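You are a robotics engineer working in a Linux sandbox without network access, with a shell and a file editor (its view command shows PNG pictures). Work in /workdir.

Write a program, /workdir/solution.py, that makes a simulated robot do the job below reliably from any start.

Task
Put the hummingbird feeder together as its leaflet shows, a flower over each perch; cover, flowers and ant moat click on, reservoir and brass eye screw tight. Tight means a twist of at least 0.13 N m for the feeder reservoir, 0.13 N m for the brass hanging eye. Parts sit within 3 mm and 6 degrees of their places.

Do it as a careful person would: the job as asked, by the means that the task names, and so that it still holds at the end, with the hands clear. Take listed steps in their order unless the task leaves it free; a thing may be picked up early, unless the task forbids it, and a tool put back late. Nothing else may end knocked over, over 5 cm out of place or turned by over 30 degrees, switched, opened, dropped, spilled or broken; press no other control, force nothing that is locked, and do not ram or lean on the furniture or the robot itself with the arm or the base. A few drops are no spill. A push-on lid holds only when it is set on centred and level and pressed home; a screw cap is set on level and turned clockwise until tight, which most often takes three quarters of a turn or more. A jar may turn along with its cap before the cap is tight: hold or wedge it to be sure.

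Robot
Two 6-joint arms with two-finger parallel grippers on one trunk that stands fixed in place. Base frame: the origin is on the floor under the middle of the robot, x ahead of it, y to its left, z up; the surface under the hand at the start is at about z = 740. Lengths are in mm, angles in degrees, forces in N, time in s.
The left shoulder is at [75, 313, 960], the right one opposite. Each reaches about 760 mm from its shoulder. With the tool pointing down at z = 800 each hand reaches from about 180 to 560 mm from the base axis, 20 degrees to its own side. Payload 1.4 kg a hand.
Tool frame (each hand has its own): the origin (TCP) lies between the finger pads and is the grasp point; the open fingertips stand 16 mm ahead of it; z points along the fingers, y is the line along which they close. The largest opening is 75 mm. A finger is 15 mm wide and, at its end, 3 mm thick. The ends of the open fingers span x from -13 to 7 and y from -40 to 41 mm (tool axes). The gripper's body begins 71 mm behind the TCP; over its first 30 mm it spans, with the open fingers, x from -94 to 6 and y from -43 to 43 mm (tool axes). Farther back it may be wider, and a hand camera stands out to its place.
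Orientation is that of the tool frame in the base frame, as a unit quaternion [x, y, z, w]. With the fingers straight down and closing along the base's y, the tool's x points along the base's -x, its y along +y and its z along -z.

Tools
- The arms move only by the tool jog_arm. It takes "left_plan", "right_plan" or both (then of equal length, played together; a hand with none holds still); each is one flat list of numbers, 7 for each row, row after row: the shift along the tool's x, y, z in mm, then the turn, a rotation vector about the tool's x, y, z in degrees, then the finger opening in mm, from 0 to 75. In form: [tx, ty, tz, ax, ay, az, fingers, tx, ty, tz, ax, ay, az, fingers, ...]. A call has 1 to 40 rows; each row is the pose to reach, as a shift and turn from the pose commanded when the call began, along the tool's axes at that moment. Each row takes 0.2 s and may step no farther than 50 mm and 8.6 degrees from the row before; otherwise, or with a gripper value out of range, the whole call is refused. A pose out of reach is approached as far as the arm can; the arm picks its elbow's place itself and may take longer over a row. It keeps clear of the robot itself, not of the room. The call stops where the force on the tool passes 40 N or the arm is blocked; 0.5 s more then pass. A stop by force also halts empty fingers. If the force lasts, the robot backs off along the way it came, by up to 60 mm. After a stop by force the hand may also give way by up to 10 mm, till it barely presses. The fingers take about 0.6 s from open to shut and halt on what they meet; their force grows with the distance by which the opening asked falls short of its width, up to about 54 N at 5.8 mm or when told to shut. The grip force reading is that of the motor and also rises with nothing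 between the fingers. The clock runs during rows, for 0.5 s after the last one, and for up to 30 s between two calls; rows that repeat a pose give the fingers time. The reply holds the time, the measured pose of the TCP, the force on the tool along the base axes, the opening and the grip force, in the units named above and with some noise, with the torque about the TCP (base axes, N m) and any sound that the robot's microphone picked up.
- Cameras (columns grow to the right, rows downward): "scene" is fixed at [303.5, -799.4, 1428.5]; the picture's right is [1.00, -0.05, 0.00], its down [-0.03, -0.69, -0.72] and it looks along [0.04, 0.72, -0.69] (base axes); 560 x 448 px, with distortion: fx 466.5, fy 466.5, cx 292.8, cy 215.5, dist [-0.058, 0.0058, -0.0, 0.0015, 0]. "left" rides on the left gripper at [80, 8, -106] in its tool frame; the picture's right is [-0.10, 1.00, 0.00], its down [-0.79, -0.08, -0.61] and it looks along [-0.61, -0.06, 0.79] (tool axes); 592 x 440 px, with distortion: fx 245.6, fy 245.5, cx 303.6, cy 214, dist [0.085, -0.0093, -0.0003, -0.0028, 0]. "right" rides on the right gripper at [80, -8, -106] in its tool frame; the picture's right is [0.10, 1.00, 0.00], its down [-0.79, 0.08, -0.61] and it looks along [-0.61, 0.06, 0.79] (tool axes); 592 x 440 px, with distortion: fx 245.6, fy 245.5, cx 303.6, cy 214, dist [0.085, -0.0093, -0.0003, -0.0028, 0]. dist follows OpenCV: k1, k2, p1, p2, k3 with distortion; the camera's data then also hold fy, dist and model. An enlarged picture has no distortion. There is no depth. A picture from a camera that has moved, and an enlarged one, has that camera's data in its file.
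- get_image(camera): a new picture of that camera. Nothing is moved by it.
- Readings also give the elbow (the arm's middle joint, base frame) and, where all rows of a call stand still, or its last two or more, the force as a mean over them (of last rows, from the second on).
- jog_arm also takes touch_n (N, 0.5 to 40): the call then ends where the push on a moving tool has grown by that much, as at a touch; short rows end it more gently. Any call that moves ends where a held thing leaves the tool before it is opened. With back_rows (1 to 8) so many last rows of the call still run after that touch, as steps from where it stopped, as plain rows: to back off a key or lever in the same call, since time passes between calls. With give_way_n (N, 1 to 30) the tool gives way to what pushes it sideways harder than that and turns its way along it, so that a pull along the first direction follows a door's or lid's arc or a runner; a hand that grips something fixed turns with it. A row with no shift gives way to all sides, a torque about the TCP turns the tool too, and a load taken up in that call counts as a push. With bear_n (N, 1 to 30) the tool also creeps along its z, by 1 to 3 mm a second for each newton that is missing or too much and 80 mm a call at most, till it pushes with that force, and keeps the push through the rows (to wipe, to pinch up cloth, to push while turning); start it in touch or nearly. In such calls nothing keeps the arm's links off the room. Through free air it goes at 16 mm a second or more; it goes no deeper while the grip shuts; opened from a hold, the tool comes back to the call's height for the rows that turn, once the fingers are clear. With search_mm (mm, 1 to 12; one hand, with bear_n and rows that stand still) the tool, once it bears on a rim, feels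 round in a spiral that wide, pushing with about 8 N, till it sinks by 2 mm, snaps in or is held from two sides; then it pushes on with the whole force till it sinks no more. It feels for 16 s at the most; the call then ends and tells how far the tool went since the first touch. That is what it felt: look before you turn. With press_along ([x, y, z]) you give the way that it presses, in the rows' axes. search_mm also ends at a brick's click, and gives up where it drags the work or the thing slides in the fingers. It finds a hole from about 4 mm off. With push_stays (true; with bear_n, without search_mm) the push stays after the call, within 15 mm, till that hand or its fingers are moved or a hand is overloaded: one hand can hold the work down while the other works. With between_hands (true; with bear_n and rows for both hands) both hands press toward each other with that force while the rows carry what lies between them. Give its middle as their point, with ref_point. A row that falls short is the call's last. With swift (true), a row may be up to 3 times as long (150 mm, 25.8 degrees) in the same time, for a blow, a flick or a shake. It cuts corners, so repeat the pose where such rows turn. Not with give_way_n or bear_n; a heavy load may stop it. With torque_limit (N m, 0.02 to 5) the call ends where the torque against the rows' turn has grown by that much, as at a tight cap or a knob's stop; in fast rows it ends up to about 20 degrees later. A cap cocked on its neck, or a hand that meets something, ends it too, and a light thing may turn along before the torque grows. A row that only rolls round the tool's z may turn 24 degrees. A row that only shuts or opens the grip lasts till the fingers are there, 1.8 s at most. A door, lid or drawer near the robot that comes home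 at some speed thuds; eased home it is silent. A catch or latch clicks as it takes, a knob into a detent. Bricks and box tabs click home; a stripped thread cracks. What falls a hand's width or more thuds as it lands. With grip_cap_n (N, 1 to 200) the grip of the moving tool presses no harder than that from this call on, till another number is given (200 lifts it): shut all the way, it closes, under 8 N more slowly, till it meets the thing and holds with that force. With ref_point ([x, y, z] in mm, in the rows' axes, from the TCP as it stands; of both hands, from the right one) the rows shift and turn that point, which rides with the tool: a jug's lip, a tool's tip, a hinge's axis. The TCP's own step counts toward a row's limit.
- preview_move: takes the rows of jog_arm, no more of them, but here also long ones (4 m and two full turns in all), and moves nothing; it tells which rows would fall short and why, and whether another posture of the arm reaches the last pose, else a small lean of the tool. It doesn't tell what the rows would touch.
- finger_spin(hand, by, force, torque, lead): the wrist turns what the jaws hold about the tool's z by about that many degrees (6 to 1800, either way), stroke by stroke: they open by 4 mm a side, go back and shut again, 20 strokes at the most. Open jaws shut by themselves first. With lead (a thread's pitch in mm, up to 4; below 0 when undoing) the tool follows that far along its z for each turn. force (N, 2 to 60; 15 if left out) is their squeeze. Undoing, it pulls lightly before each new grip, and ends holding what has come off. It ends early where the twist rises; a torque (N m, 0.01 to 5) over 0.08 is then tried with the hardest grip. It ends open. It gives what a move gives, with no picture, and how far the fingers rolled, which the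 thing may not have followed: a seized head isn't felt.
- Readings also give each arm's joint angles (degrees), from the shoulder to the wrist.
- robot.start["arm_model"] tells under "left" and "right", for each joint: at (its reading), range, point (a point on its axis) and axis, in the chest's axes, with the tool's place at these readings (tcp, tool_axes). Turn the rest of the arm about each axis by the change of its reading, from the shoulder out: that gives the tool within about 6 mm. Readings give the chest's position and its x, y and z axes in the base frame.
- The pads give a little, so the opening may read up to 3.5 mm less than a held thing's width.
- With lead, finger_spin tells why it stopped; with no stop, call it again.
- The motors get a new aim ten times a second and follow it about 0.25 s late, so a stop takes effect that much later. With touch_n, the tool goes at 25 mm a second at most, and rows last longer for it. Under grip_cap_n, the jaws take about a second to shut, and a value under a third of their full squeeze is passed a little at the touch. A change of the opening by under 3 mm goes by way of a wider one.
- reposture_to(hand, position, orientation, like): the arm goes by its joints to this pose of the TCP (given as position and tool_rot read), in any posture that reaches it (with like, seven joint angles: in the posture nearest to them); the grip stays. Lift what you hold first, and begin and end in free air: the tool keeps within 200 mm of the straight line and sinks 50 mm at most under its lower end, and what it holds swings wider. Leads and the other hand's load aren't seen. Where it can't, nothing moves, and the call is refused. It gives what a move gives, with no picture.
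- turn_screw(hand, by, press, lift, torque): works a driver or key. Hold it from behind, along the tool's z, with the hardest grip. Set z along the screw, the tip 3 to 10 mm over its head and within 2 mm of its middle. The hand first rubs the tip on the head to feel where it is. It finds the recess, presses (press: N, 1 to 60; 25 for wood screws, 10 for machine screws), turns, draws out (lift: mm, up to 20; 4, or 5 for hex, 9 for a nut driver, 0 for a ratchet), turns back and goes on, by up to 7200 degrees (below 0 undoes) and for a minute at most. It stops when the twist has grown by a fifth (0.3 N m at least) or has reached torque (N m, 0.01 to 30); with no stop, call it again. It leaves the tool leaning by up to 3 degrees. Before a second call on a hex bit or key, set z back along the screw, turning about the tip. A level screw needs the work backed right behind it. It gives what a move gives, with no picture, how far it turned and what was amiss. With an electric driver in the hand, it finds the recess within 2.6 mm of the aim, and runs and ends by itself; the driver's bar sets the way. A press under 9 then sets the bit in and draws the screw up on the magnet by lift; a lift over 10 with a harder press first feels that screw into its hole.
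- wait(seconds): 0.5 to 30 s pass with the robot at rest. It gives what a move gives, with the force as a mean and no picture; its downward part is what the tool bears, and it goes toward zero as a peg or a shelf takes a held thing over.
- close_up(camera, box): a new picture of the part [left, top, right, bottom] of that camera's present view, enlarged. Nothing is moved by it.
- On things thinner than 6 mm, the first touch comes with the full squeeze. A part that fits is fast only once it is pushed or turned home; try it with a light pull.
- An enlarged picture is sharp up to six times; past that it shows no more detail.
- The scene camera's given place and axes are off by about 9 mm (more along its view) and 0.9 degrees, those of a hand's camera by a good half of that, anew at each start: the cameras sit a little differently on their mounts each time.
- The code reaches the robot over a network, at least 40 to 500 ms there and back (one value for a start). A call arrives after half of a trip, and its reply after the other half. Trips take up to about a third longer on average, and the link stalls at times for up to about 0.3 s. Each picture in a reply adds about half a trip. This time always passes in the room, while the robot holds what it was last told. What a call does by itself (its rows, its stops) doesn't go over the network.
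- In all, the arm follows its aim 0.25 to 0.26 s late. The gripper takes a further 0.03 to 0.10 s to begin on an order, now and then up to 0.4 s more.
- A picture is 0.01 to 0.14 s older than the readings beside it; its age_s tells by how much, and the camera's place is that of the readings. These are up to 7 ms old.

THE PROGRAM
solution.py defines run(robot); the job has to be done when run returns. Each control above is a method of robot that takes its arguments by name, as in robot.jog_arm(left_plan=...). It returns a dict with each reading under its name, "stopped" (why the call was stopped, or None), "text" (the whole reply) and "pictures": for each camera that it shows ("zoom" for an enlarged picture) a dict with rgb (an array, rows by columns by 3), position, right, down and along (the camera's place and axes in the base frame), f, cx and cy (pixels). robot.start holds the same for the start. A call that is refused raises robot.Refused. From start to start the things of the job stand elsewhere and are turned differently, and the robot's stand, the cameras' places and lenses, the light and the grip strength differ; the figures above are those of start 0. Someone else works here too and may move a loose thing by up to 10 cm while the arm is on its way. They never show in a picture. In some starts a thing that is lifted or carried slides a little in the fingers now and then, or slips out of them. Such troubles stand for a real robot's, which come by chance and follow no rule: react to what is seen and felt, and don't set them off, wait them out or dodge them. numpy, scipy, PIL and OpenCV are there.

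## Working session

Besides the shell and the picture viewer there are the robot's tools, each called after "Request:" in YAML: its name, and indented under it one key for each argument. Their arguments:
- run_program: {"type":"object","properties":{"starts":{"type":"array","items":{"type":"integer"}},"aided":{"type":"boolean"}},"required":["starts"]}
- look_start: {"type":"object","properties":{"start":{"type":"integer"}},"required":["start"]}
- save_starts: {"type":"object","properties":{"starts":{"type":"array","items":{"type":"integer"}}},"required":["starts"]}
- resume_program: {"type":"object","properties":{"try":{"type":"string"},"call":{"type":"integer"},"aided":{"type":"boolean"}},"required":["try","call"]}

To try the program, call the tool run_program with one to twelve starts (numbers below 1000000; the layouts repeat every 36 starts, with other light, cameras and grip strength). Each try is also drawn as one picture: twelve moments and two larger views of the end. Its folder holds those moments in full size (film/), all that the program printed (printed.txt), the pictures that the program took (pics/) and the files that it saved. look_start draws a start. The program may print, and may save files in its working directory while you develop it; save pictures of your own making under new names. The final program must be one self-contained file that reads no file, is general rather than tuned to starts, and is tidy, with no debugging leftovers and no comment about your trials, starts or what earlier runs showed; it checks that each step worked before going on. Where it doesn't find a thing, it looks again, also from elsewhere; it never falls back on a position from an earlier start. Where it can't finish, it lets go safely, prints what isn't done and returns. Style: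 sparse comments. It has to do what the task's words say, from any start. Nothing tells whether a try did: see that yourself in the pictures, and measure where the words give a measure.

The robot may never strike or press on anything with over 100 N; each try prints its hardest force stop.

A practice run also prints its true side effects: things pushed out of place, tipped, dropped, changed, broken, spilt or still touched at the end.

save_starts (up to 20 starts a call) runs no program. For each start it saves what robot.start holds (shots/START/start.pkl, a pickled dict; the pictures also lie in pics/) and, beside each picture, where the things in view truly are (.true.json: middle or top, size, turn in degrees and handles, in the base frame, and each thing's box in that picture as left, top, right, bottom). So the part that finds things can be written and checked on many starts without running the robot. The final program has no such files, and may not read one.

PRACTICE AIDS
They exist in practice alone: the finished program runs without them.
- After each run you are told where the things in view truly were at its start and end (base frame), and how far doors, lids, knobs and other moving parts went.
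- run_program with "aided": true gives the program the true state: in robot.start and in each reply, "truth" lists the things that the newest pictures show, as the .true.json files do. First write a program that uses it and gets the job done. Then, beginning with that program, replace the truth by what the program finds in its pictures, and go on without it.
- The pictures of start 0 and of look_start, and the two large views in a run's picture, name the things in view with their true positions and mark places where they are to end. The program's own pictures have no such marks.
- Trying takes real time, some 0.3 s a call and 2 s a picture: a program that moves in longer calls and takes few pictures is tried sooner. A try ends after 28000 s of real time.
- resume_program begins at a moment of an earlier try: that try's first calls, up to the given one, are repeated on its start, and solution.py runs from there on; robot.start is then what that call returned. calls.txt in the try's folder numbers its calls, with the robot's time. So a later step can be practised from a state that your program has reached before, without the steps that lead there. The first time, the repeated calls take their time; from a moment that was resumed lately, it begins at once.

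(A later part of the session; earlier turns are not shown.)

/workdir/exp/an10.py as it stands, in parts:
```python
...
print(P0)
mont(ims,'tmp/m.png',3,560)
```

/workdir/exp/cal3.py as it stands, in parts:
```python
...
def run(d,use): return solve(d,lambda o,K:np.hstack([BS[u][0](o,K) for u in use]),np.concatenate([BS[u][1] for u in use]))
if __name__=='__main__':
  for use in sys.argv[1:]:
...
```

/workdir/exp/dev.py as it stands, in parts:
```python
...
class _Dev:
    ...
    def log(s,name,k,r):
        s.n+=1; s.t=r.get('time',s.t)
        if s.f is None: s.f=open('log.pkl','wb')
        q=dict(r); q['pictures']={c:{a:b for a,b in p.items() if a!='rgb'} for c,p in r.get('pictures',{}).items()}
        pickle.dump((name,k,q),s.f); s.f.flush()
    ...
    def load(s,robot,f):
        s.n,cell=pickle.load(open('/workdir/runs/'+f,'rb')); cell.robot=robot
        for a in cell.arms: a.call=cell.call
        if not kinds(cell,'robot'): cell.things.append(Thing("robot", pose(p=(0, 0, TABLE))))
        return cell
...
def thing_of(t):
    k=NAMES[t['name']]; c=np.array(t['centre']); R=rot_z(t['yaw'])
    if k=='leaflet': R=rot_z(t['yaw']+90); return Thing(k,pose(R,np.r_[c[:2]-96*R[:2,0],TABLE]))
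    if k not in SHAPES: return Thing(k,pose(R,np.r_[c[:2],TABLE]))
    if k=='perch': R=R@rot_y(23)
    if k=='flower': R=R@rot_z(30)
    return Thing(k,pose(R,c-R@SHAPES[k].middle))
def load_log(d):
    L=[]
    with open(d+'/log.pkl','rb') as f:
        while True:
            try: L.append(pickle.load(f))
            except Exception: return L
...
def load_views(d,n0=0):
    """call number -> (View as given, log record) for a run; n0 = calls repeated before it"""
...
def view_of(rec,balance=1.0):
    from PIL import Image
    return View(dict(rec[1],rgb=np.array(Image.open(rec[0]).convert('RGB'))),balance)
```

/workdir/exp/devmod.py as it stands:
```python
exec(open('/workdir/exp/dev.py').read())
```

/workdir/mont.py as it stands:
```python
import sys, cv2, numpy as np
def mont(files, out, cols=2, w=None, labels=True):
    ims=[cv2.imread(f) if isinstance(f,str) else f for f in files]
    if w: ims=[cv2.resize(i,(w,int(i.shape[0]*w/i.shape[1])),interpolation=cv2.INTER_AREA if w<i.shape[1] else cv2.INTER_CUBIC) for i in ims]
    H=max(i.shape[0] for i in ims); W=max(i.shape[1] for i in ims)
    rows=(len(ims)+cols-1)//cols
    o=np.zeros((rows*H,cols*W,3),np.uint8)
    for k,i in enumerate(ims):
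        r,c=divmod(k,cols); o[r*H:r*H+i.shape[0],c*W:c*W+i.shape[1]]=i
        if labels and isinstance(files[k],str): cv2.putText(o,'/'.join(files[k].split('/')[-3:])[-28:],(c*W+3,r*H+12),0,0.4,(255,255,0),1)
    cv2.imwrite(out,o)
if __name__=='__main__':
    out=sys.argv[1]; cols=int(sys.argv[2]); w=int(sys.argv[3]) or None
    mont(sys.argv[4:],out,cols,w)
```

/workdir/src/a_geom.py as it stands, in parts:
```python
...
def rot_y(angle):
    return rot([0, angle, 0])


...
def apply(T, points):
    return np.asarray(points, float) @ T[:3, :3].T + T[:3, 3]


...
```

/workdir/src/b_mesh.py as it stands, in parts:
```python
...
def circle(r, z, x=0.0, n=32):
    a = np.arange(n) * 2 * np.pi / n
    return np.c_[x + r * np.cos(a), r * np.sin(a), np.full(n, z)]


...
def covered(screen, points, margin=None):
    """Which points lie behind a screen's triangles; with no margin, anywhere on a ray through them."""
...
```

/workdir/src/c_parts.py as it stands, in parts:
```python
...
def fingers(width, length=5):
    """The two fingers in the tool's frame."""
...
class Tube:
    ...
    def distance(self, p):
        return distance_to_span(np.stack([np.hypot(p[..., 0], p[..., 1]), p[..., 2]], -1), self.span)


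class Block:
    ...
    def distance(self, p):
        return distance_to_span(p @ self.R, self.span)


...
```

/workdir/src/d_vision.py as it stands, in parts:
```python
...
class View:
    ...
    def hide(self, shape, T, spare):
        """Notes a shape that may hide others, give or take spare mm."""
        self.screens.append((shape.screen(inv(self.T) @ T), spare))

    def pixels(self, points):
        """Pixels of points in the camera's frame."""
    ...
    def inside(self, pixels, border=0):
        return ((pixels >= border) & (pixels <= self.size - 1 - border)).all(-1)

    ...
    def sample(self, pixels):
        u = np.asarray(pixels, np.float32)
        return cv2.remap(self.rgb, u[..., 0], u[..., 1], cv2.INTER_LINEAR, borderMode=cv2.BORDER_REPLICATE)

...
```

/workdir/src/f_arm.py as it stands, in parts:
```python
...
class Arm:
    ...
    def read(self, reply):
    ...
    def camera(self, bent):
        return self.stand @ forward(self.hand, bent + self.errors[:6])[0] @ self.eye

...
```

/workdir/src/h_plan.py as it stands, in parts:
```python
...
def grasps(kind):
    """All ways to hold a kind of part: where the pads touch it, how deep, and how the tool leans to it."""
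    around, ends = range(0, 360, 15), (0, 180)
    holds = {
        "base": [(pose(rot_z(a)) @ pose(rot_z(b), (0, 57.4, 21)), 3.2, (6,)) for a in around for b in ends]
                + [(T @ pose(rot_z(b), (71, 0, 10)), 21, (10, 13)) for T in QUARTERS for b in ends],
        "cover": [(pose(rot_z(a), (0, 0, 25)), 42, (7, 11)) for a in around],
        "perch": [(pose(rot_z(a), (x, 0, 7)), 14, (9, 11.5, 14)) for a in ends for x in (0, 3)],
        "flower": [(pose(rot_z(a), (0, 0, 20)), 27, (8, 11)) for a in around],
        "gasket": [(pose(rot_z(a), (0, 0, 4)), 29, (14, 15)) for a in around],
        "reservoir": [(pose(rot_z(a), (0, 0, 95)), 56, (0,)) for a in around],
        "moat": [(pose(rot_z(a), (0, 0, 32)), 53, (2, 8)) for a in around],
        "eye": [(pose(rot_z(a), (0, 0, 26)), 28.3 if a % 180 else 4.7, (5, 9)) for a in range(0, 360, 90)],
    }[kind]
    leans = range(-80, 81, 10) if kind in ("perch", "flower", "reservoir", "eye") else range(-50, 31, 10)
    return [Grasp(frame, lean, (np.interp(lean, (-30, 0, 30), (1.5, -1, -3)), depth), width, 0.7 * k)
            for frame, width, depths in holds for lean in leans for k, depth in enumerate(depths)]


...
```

View /workdir/tmp/m.jpg

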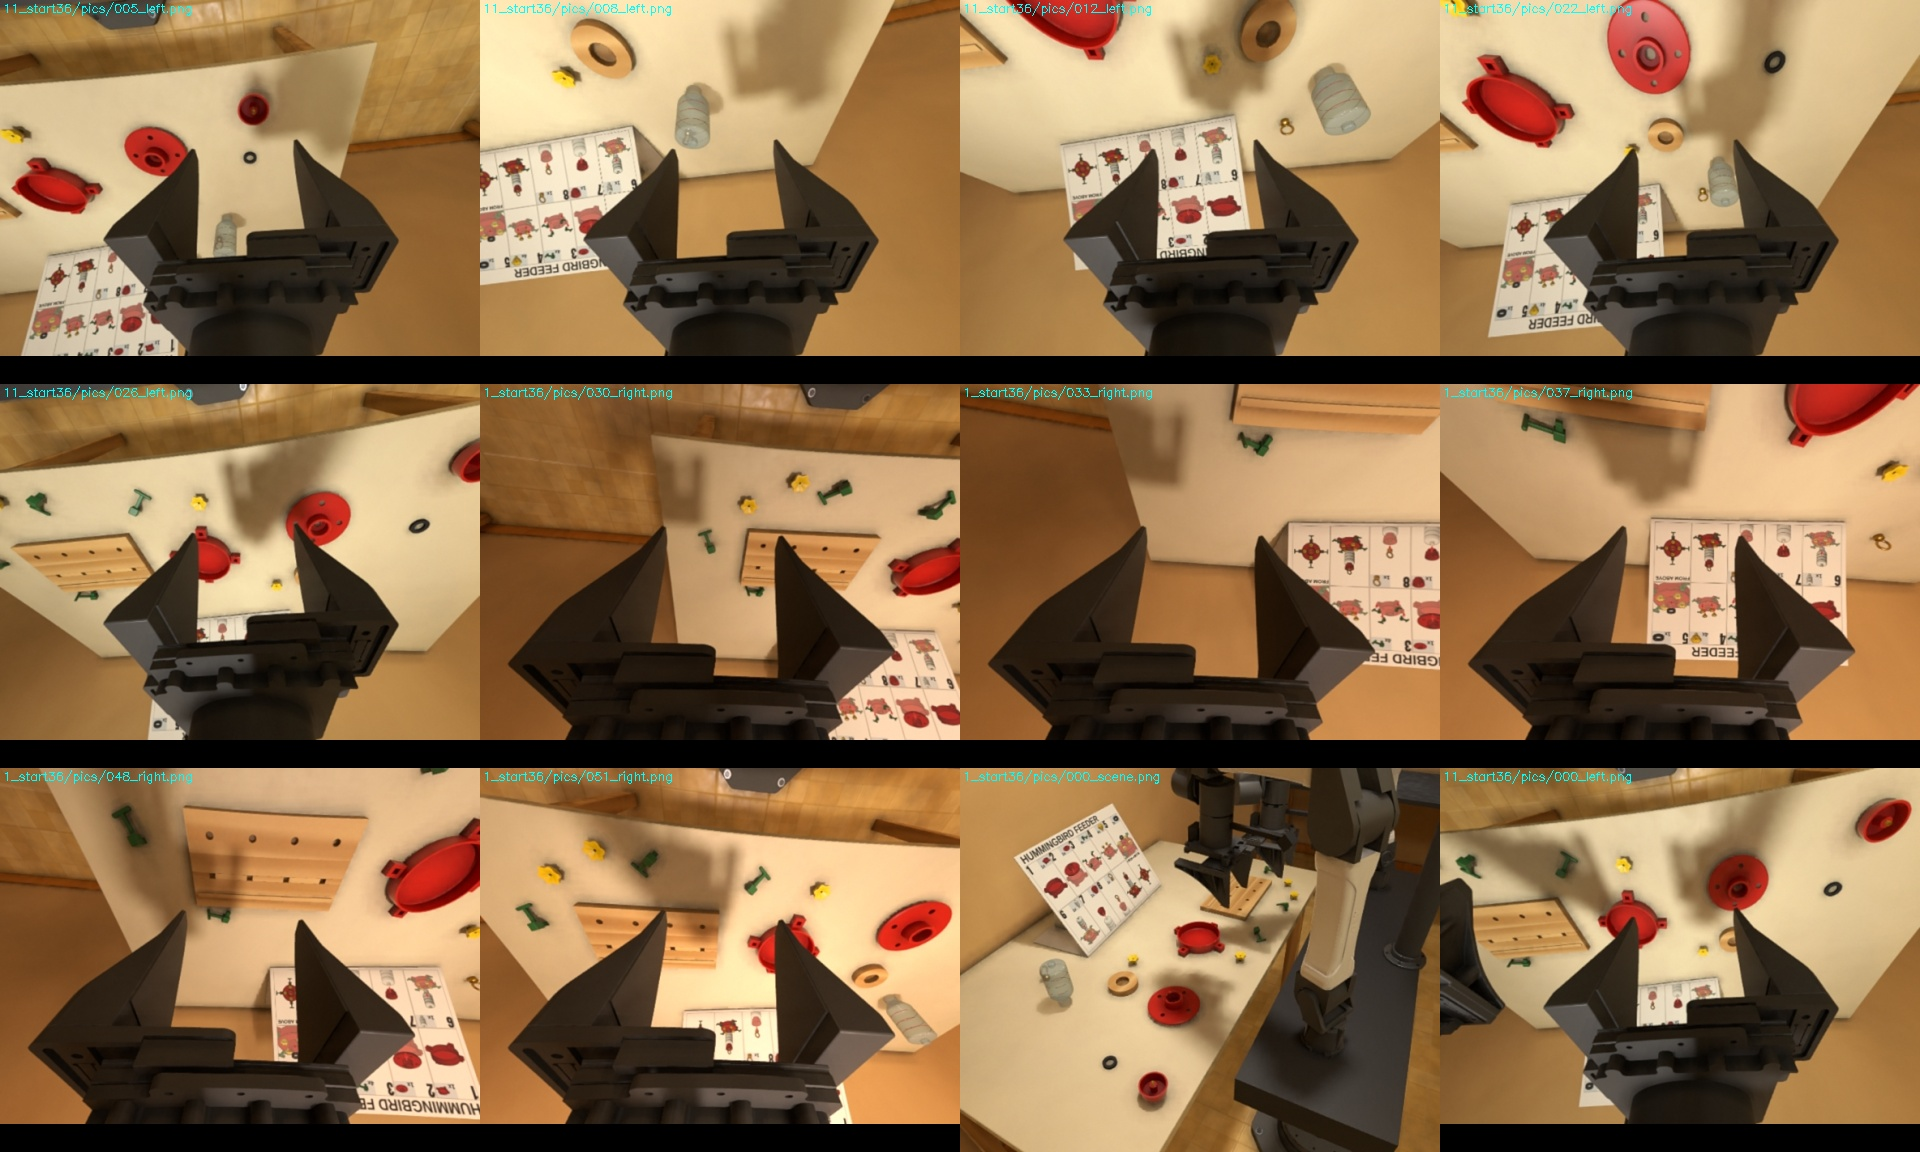

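```bash
cd /workdir; cat > exp/lays.py <<'E'
import sys; sys.path.insert(0,'/workdir/exp')
from devmod import *
def layout(s):
    T={}
    for f in glob.glob('/workdir/shots/%d/pics/*.true.json'%s)+glob.glob('/workdir/shots/%d/*.true.json'%s):
        j=json.load(open(f)); j=j if isinstance(j,list) else j.get('things',j)
        for t in j: T[(t['name'],tuple(t['centre']))]=t
    return list(T.values())
COL={'base':(0,0,255),'cover':(120,0,200),'perch':(0,150,0),'flower':(0,200,230),'gasket':(0,0,0),'reservoir':(200,150,100),'moat':(0,0,130),'eye':(0,120,180),'board':(120,170,210),'stand':(120,170,210),'leaflet':(180,180,180),'robot':(90,90,90)}
def top(things,txt='',k=0.4,im=None):
    xs,ys=np.meshgrid(np.arange(800,100,-1/k),np.arange(600,-600,-1/k),indexing='ij')
    if im is None: im=np.full(xs.shape+(3,),255,np.uint8)
    for t in things:
        if t.kind=='robot': continue
        d=np.min([t.distance(np.stack([xs,ys,xs*0+z],-1)) for z in ((743,752,760) if t.kind!='reservoir' else (800,))],0)
        im[d<1.5]=COL[t.kind]
    for y in (300,-300):
        for r in (420,):cv2.circle(im,(int((600-y)*k),int((800-60)*k)),int(r*k),(255,150,150),1)
    cv2.putText(im,txt,(3,14),0,0.5,(0,0,0),1); im[-1]=0; im[:,-1]=0
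    return im
if __name__=='__main__':
    ims=[top([thing_of(t) for t in layout(s)],str(s)) for s in range(20)]
    cv2.imwrite('tmp/m.png',np.vstack([np.hstack(ims[i:i+4]) for i in range(0,20,4)]))
E
python3 exp/lays.py
```

```text
(no output)
```

View /workdir/tmp/m.png

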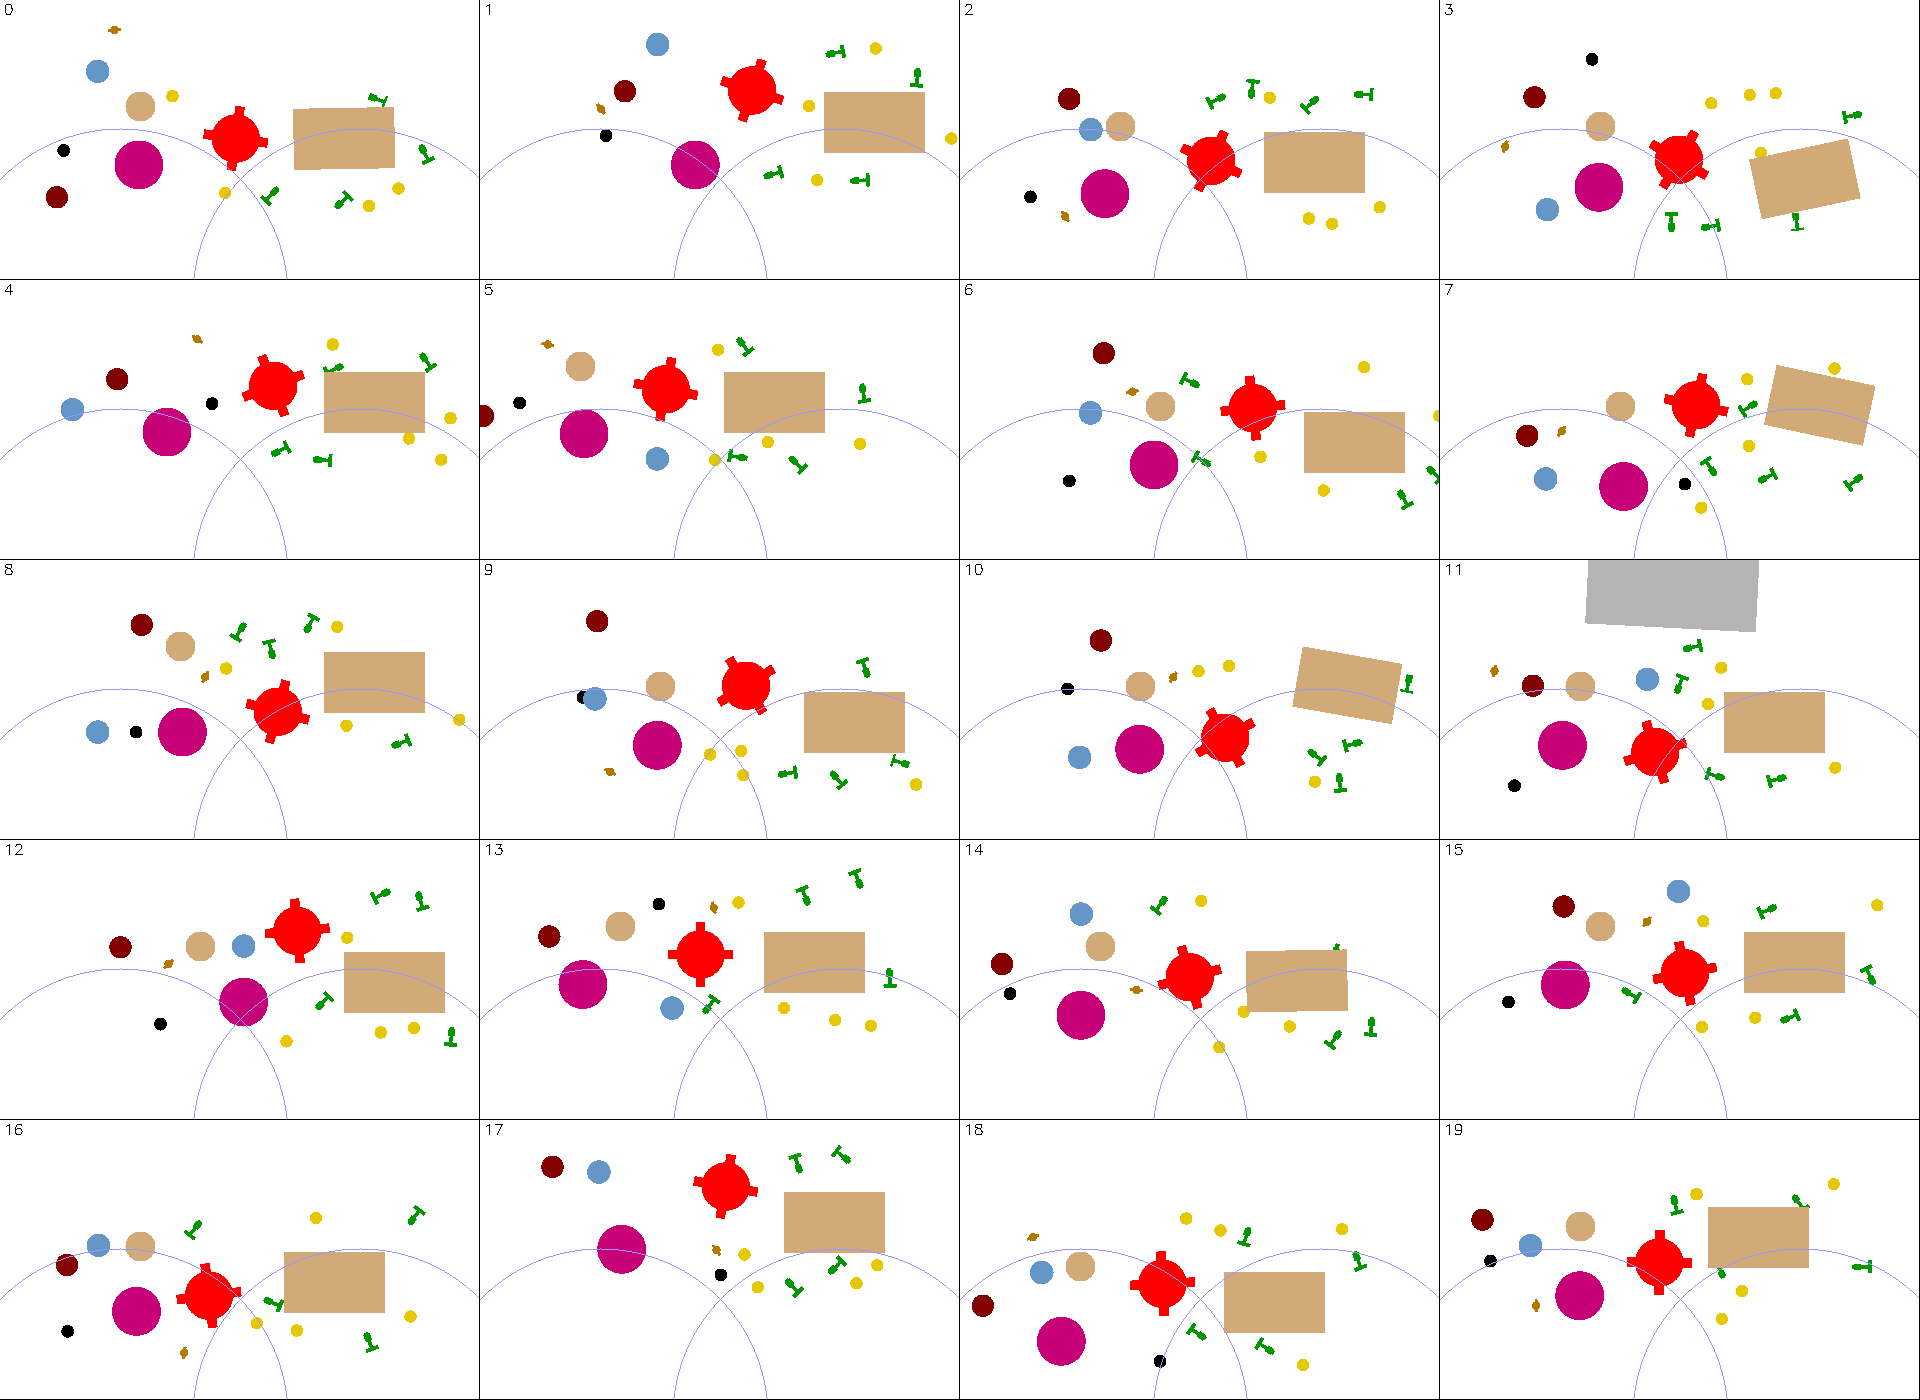

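```bash
cd /workdir; python3 - <<'E'
import sys; sys.path.insert(0,'/workdir/exp')
from lays import *
seen=set()
for s in range(20):
    for t in layout(s):
        if NAMES[t['name']] in('board','stand','leaflet'):
            key=(t['name'],str(t.get('size')),str(t.get('foot_top_z')))
            if key not in seen: seen.add(key); print(s,{k:v for k,v in t.items() if k not in('box',)})
for d in sorted(glob.glob('runs/011_start*'))+['runs/010_start16']:
    T={}
    for n,k,r in load_log(d):
        if n!='note':
            for t in r.get('truth',[]) or []:
                if 'leaflet' in t['name']: T=t
    print(d[-2:],T.get('centre'),T.get('yaw'),T.get('tilt'),T.get('size'),end=' | ')
E
p=runs/011_start36/pics; python3 mont.py tmp/m.jpg 2 900 $p/048_right.png runs/011_start55/pics/04[5-9]_right.png runs/011_start40/pics/04[5-9]_right.png runs/011_start39/pics/04[5-9]_right.png
```

```text
0 {'name': 'drying board', 'centre': [455.0, -259.0, 749.0], 'size': [250.0, 150.0, 19.0], 'yaw': -89.0, 'tilt': 0, 'foot_top_z': [740.0, 759.0]}
0 {'name': 'bottle stand', 'centre': [535.0, 250.0, 748.0], 'size': [72.0, 72.0, 17.0], 'yaw': -90.0, 'tilt': 0, 'foot_top_z': [740.0, 757.0]}
11 {'name': 'feeder leaflet', 'centre': [732.0, 20.0, 873.0], 'size': [420.0, 193.0, 265.0], 'yaw': -93.0, 'tilt': 0, 'foot_top_z': [740.0, 1005.0]}
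36 [798.0, 4.0, 873.0] -85.0 0 [420.0, 193.0, 265.0] | 37 [823.0, -118.0, 873.0] -87.0 0 [420.0, 193.0, 265.0] | 39 [721.0, -81.0, 873.0] -97.0 0 [420.0, 193.0, 265.0] | 40 [851.0, -76.0, 873.0] -93.0 0 [420.0, 193.0, 265.0] | 41 [800.0, 128.0, 873.0] -93.0 0 [420.0, 193.0, 265.0] | 42 [731.0, -152.0, 873.0] -81.0 0 [420.0, 193.0, 265.0] | 43 [713.0, 27.0, 873.0] -88.0 0 [420.0, 193.0, 265.0] | 46 [743.0, -31.0, 873.0] -88.0 0 [420.0, 193.0, 265.0] | 48 [799.0, -29.0, 873.0] -84.0 0 [420.0, 193.0, 265.0] | 53 [895.0, 67.0, 873.0] -84.0 0 [420.0, 193.0, 265.0] | 54 [698.0, 44.0, 873.0] -91.0 0 [420.0, 193.0, 265.0] | 55 [765.0, 122.0, 873.0] -86.0 0 [420.0, 193.0, 265.0] | 16 [728.0, 59.0, 873.0] -100.0 0 [420.0, 193.0, 265.0] | 
```

View /workdir/tmp/m.jpg

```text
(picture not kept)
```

```bash
cd /workdir; cat > exp/sv.py <<'E'
import sys; sys.path.insert(0,'/workdir/exp')
from devmod import *
import __main__
for _n in ('Cell','Arm','Thing','Stay','View','Shape'): setattr(__main__,_n,globals()[_n])
RUNS=sorted(os.path.basename(d) for d in glob.glob('/workdir/runs/011_start*'))
def survey(run,calibrated=True):
    f=sorted(glob.glob('/workdir/runs/%s/state_*.pkl'%run),key=lambda f:int(f.split('_')[-1][:-4]))[-1]
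    n,c=pickle.load(open(f,'rb')); recs=load_views(run); views=[]; T={}
    for name,tag,k in load_log('/workdir/runs/'+run):
        if name=='note' and tag=='survey':
            arm=c.arms[HANDS.index(k['hand'])]; rec=recs[k['call']]
            v=view_of(rec,arm.balance); v.arm,v.bent,v.call=arm,k['bent'],k['call']; v.raw=cv2.imread(rec[0])[:,:,::-1]
            v.T=arm.camera(v.bent); tool=v.T@inv(arm.eye); v.hide(fingers(75),tool,.8); v.hide(PALM,tool,2.); v.tool=tool
            views.append(v)
            for t in rec[2]['truth']: T[t['name'],tuple(t['centre'])]=t
    return c,views,[thing_of(t) for t in T.values()],list(T.values())
E
cat > tmp/t1.py <<'E'
import sys; sys.path.insert(0,'/workdir/exp')
from sv import *
rng=np.random.default_rng(0); panels=[]
for run in RUNS:
    c,views,things,_=survey(run); K={t.kind:t for t in things}
    P={'wood':apply(K['board'].T,np.c_[rng.uniform(-110,110,300),rng.uniform(-60,60,300),np.full(300,14)]),
       'paper':apply(K['leaflet'].T,np.c_[np.zeros(300),rng.uniform(-190,190,300),rng.uniform(15,200,300)]@rot_y(36).T)}
    tb=np.c_[rng.uniform(360,600,900),rng.uniform(-420,420,900),np.full(900,740.)]
    P['table']=tb[np.min([t.distance(tb+UP*5) for t in things],0)>25]
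    im=np.full((300,320,3),255,np.uint8)
    for k,col in (('table',(0,160,0)),('wood',(0,0,255)),('paper',(255,0,0))):
        for v in views:
            p=apply(inv(v.T),P[k]); ok=(p[:,2]>20)&v.inside(v.pixels(p),3)
            for s,_ in v.screens: ok&=~covered(s,p)
            if not ok.any(): continue
            rgb=v.sample(v.pixels(p[ok])[None])[0]
            for r,g,b in rgb:
                x,y=int((np.log(r/g+1e-3)+.1)*500),int(-(np.log(b/g+1e-3)-.05)*350)
                if 0<=x<320 and 0<=y<300: im[y,x]=col if g>125 else tuple(int(a*.4+153*0.3) for a in col)
    cv2.putText(im,run[-2:],(270,14),0,.5,(0,0,0)); im[:,-1]=0; im[-1]=0; im[::35,:6]=0; im[:6,::50]=0; panels.append(im)
cv2.imwrite('tmp/m.png',np.vstack([np.hstack(panels[i:i+4]) for i in (0,4,8)]))
print(c.arms[0].errors,c.arms[1].errors)
E
python3 tmp/t1.py
```

```text
Traceback (most recent call last):
  File "/workdir/tmp/t1.py", line 7, in <module>
    'paper':apply(K['leaflet'].T,np.c_[np.zeros(300),rng.uniform(-190,190,300),rng.uniform(15,200,300)]@rot_y(36).T)}
                  ~^^^^^^^^^^^
KeyError: 'leaflet'
```

View /workdir/tmp/m.png

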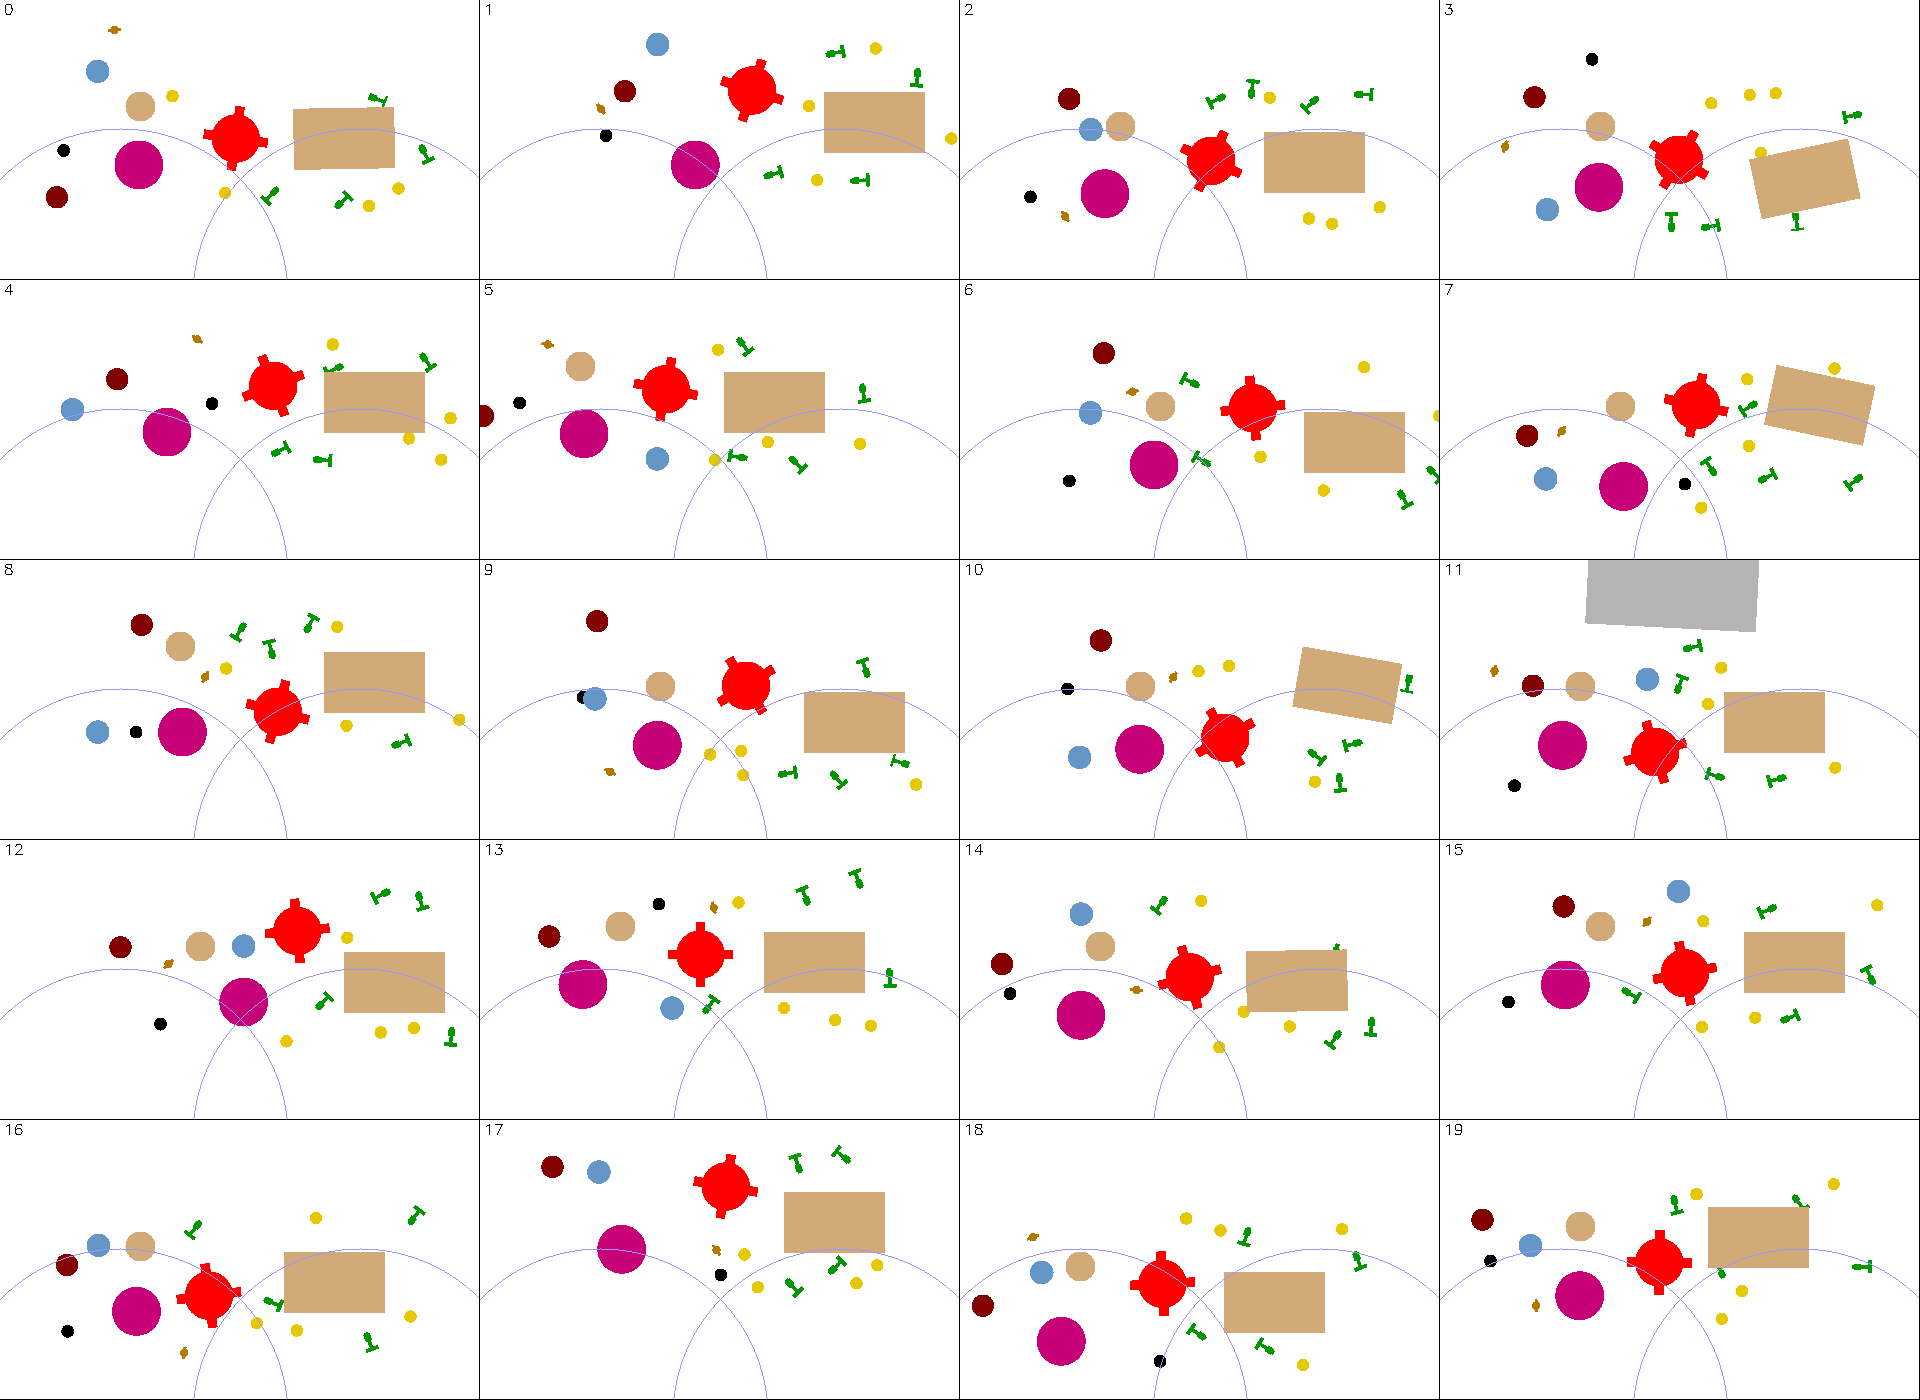

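```bash
cd /workdir; rm tmp/m.png; python3 - <<'E'
s=open('exp/sv.py').read()
s=s.replace("            for t in rec[2]['truth']: T[t['name'],tuple(t['centre'])]=t\n","    for rec in recs.values():\n        for t in rec[2]['truth']: T[t['name'],tuple(t['centre'])]=t\n")
open('exp/sv.py','w').write(s)
E
python3 tmp/t1.py
```

```text
[-0.   -0.22  0.22  3.3   2.21 -2.28  0.45  0.08  0.21  0.15 -0.   -0.   -0.    0.   -0.92  0.01 -0.17  0.  ] [0. 0. 0. 0. 0. 0. 0. 0. 0. 0. 0. 0. 0. 0. 0. 0. 0. 0.]
```

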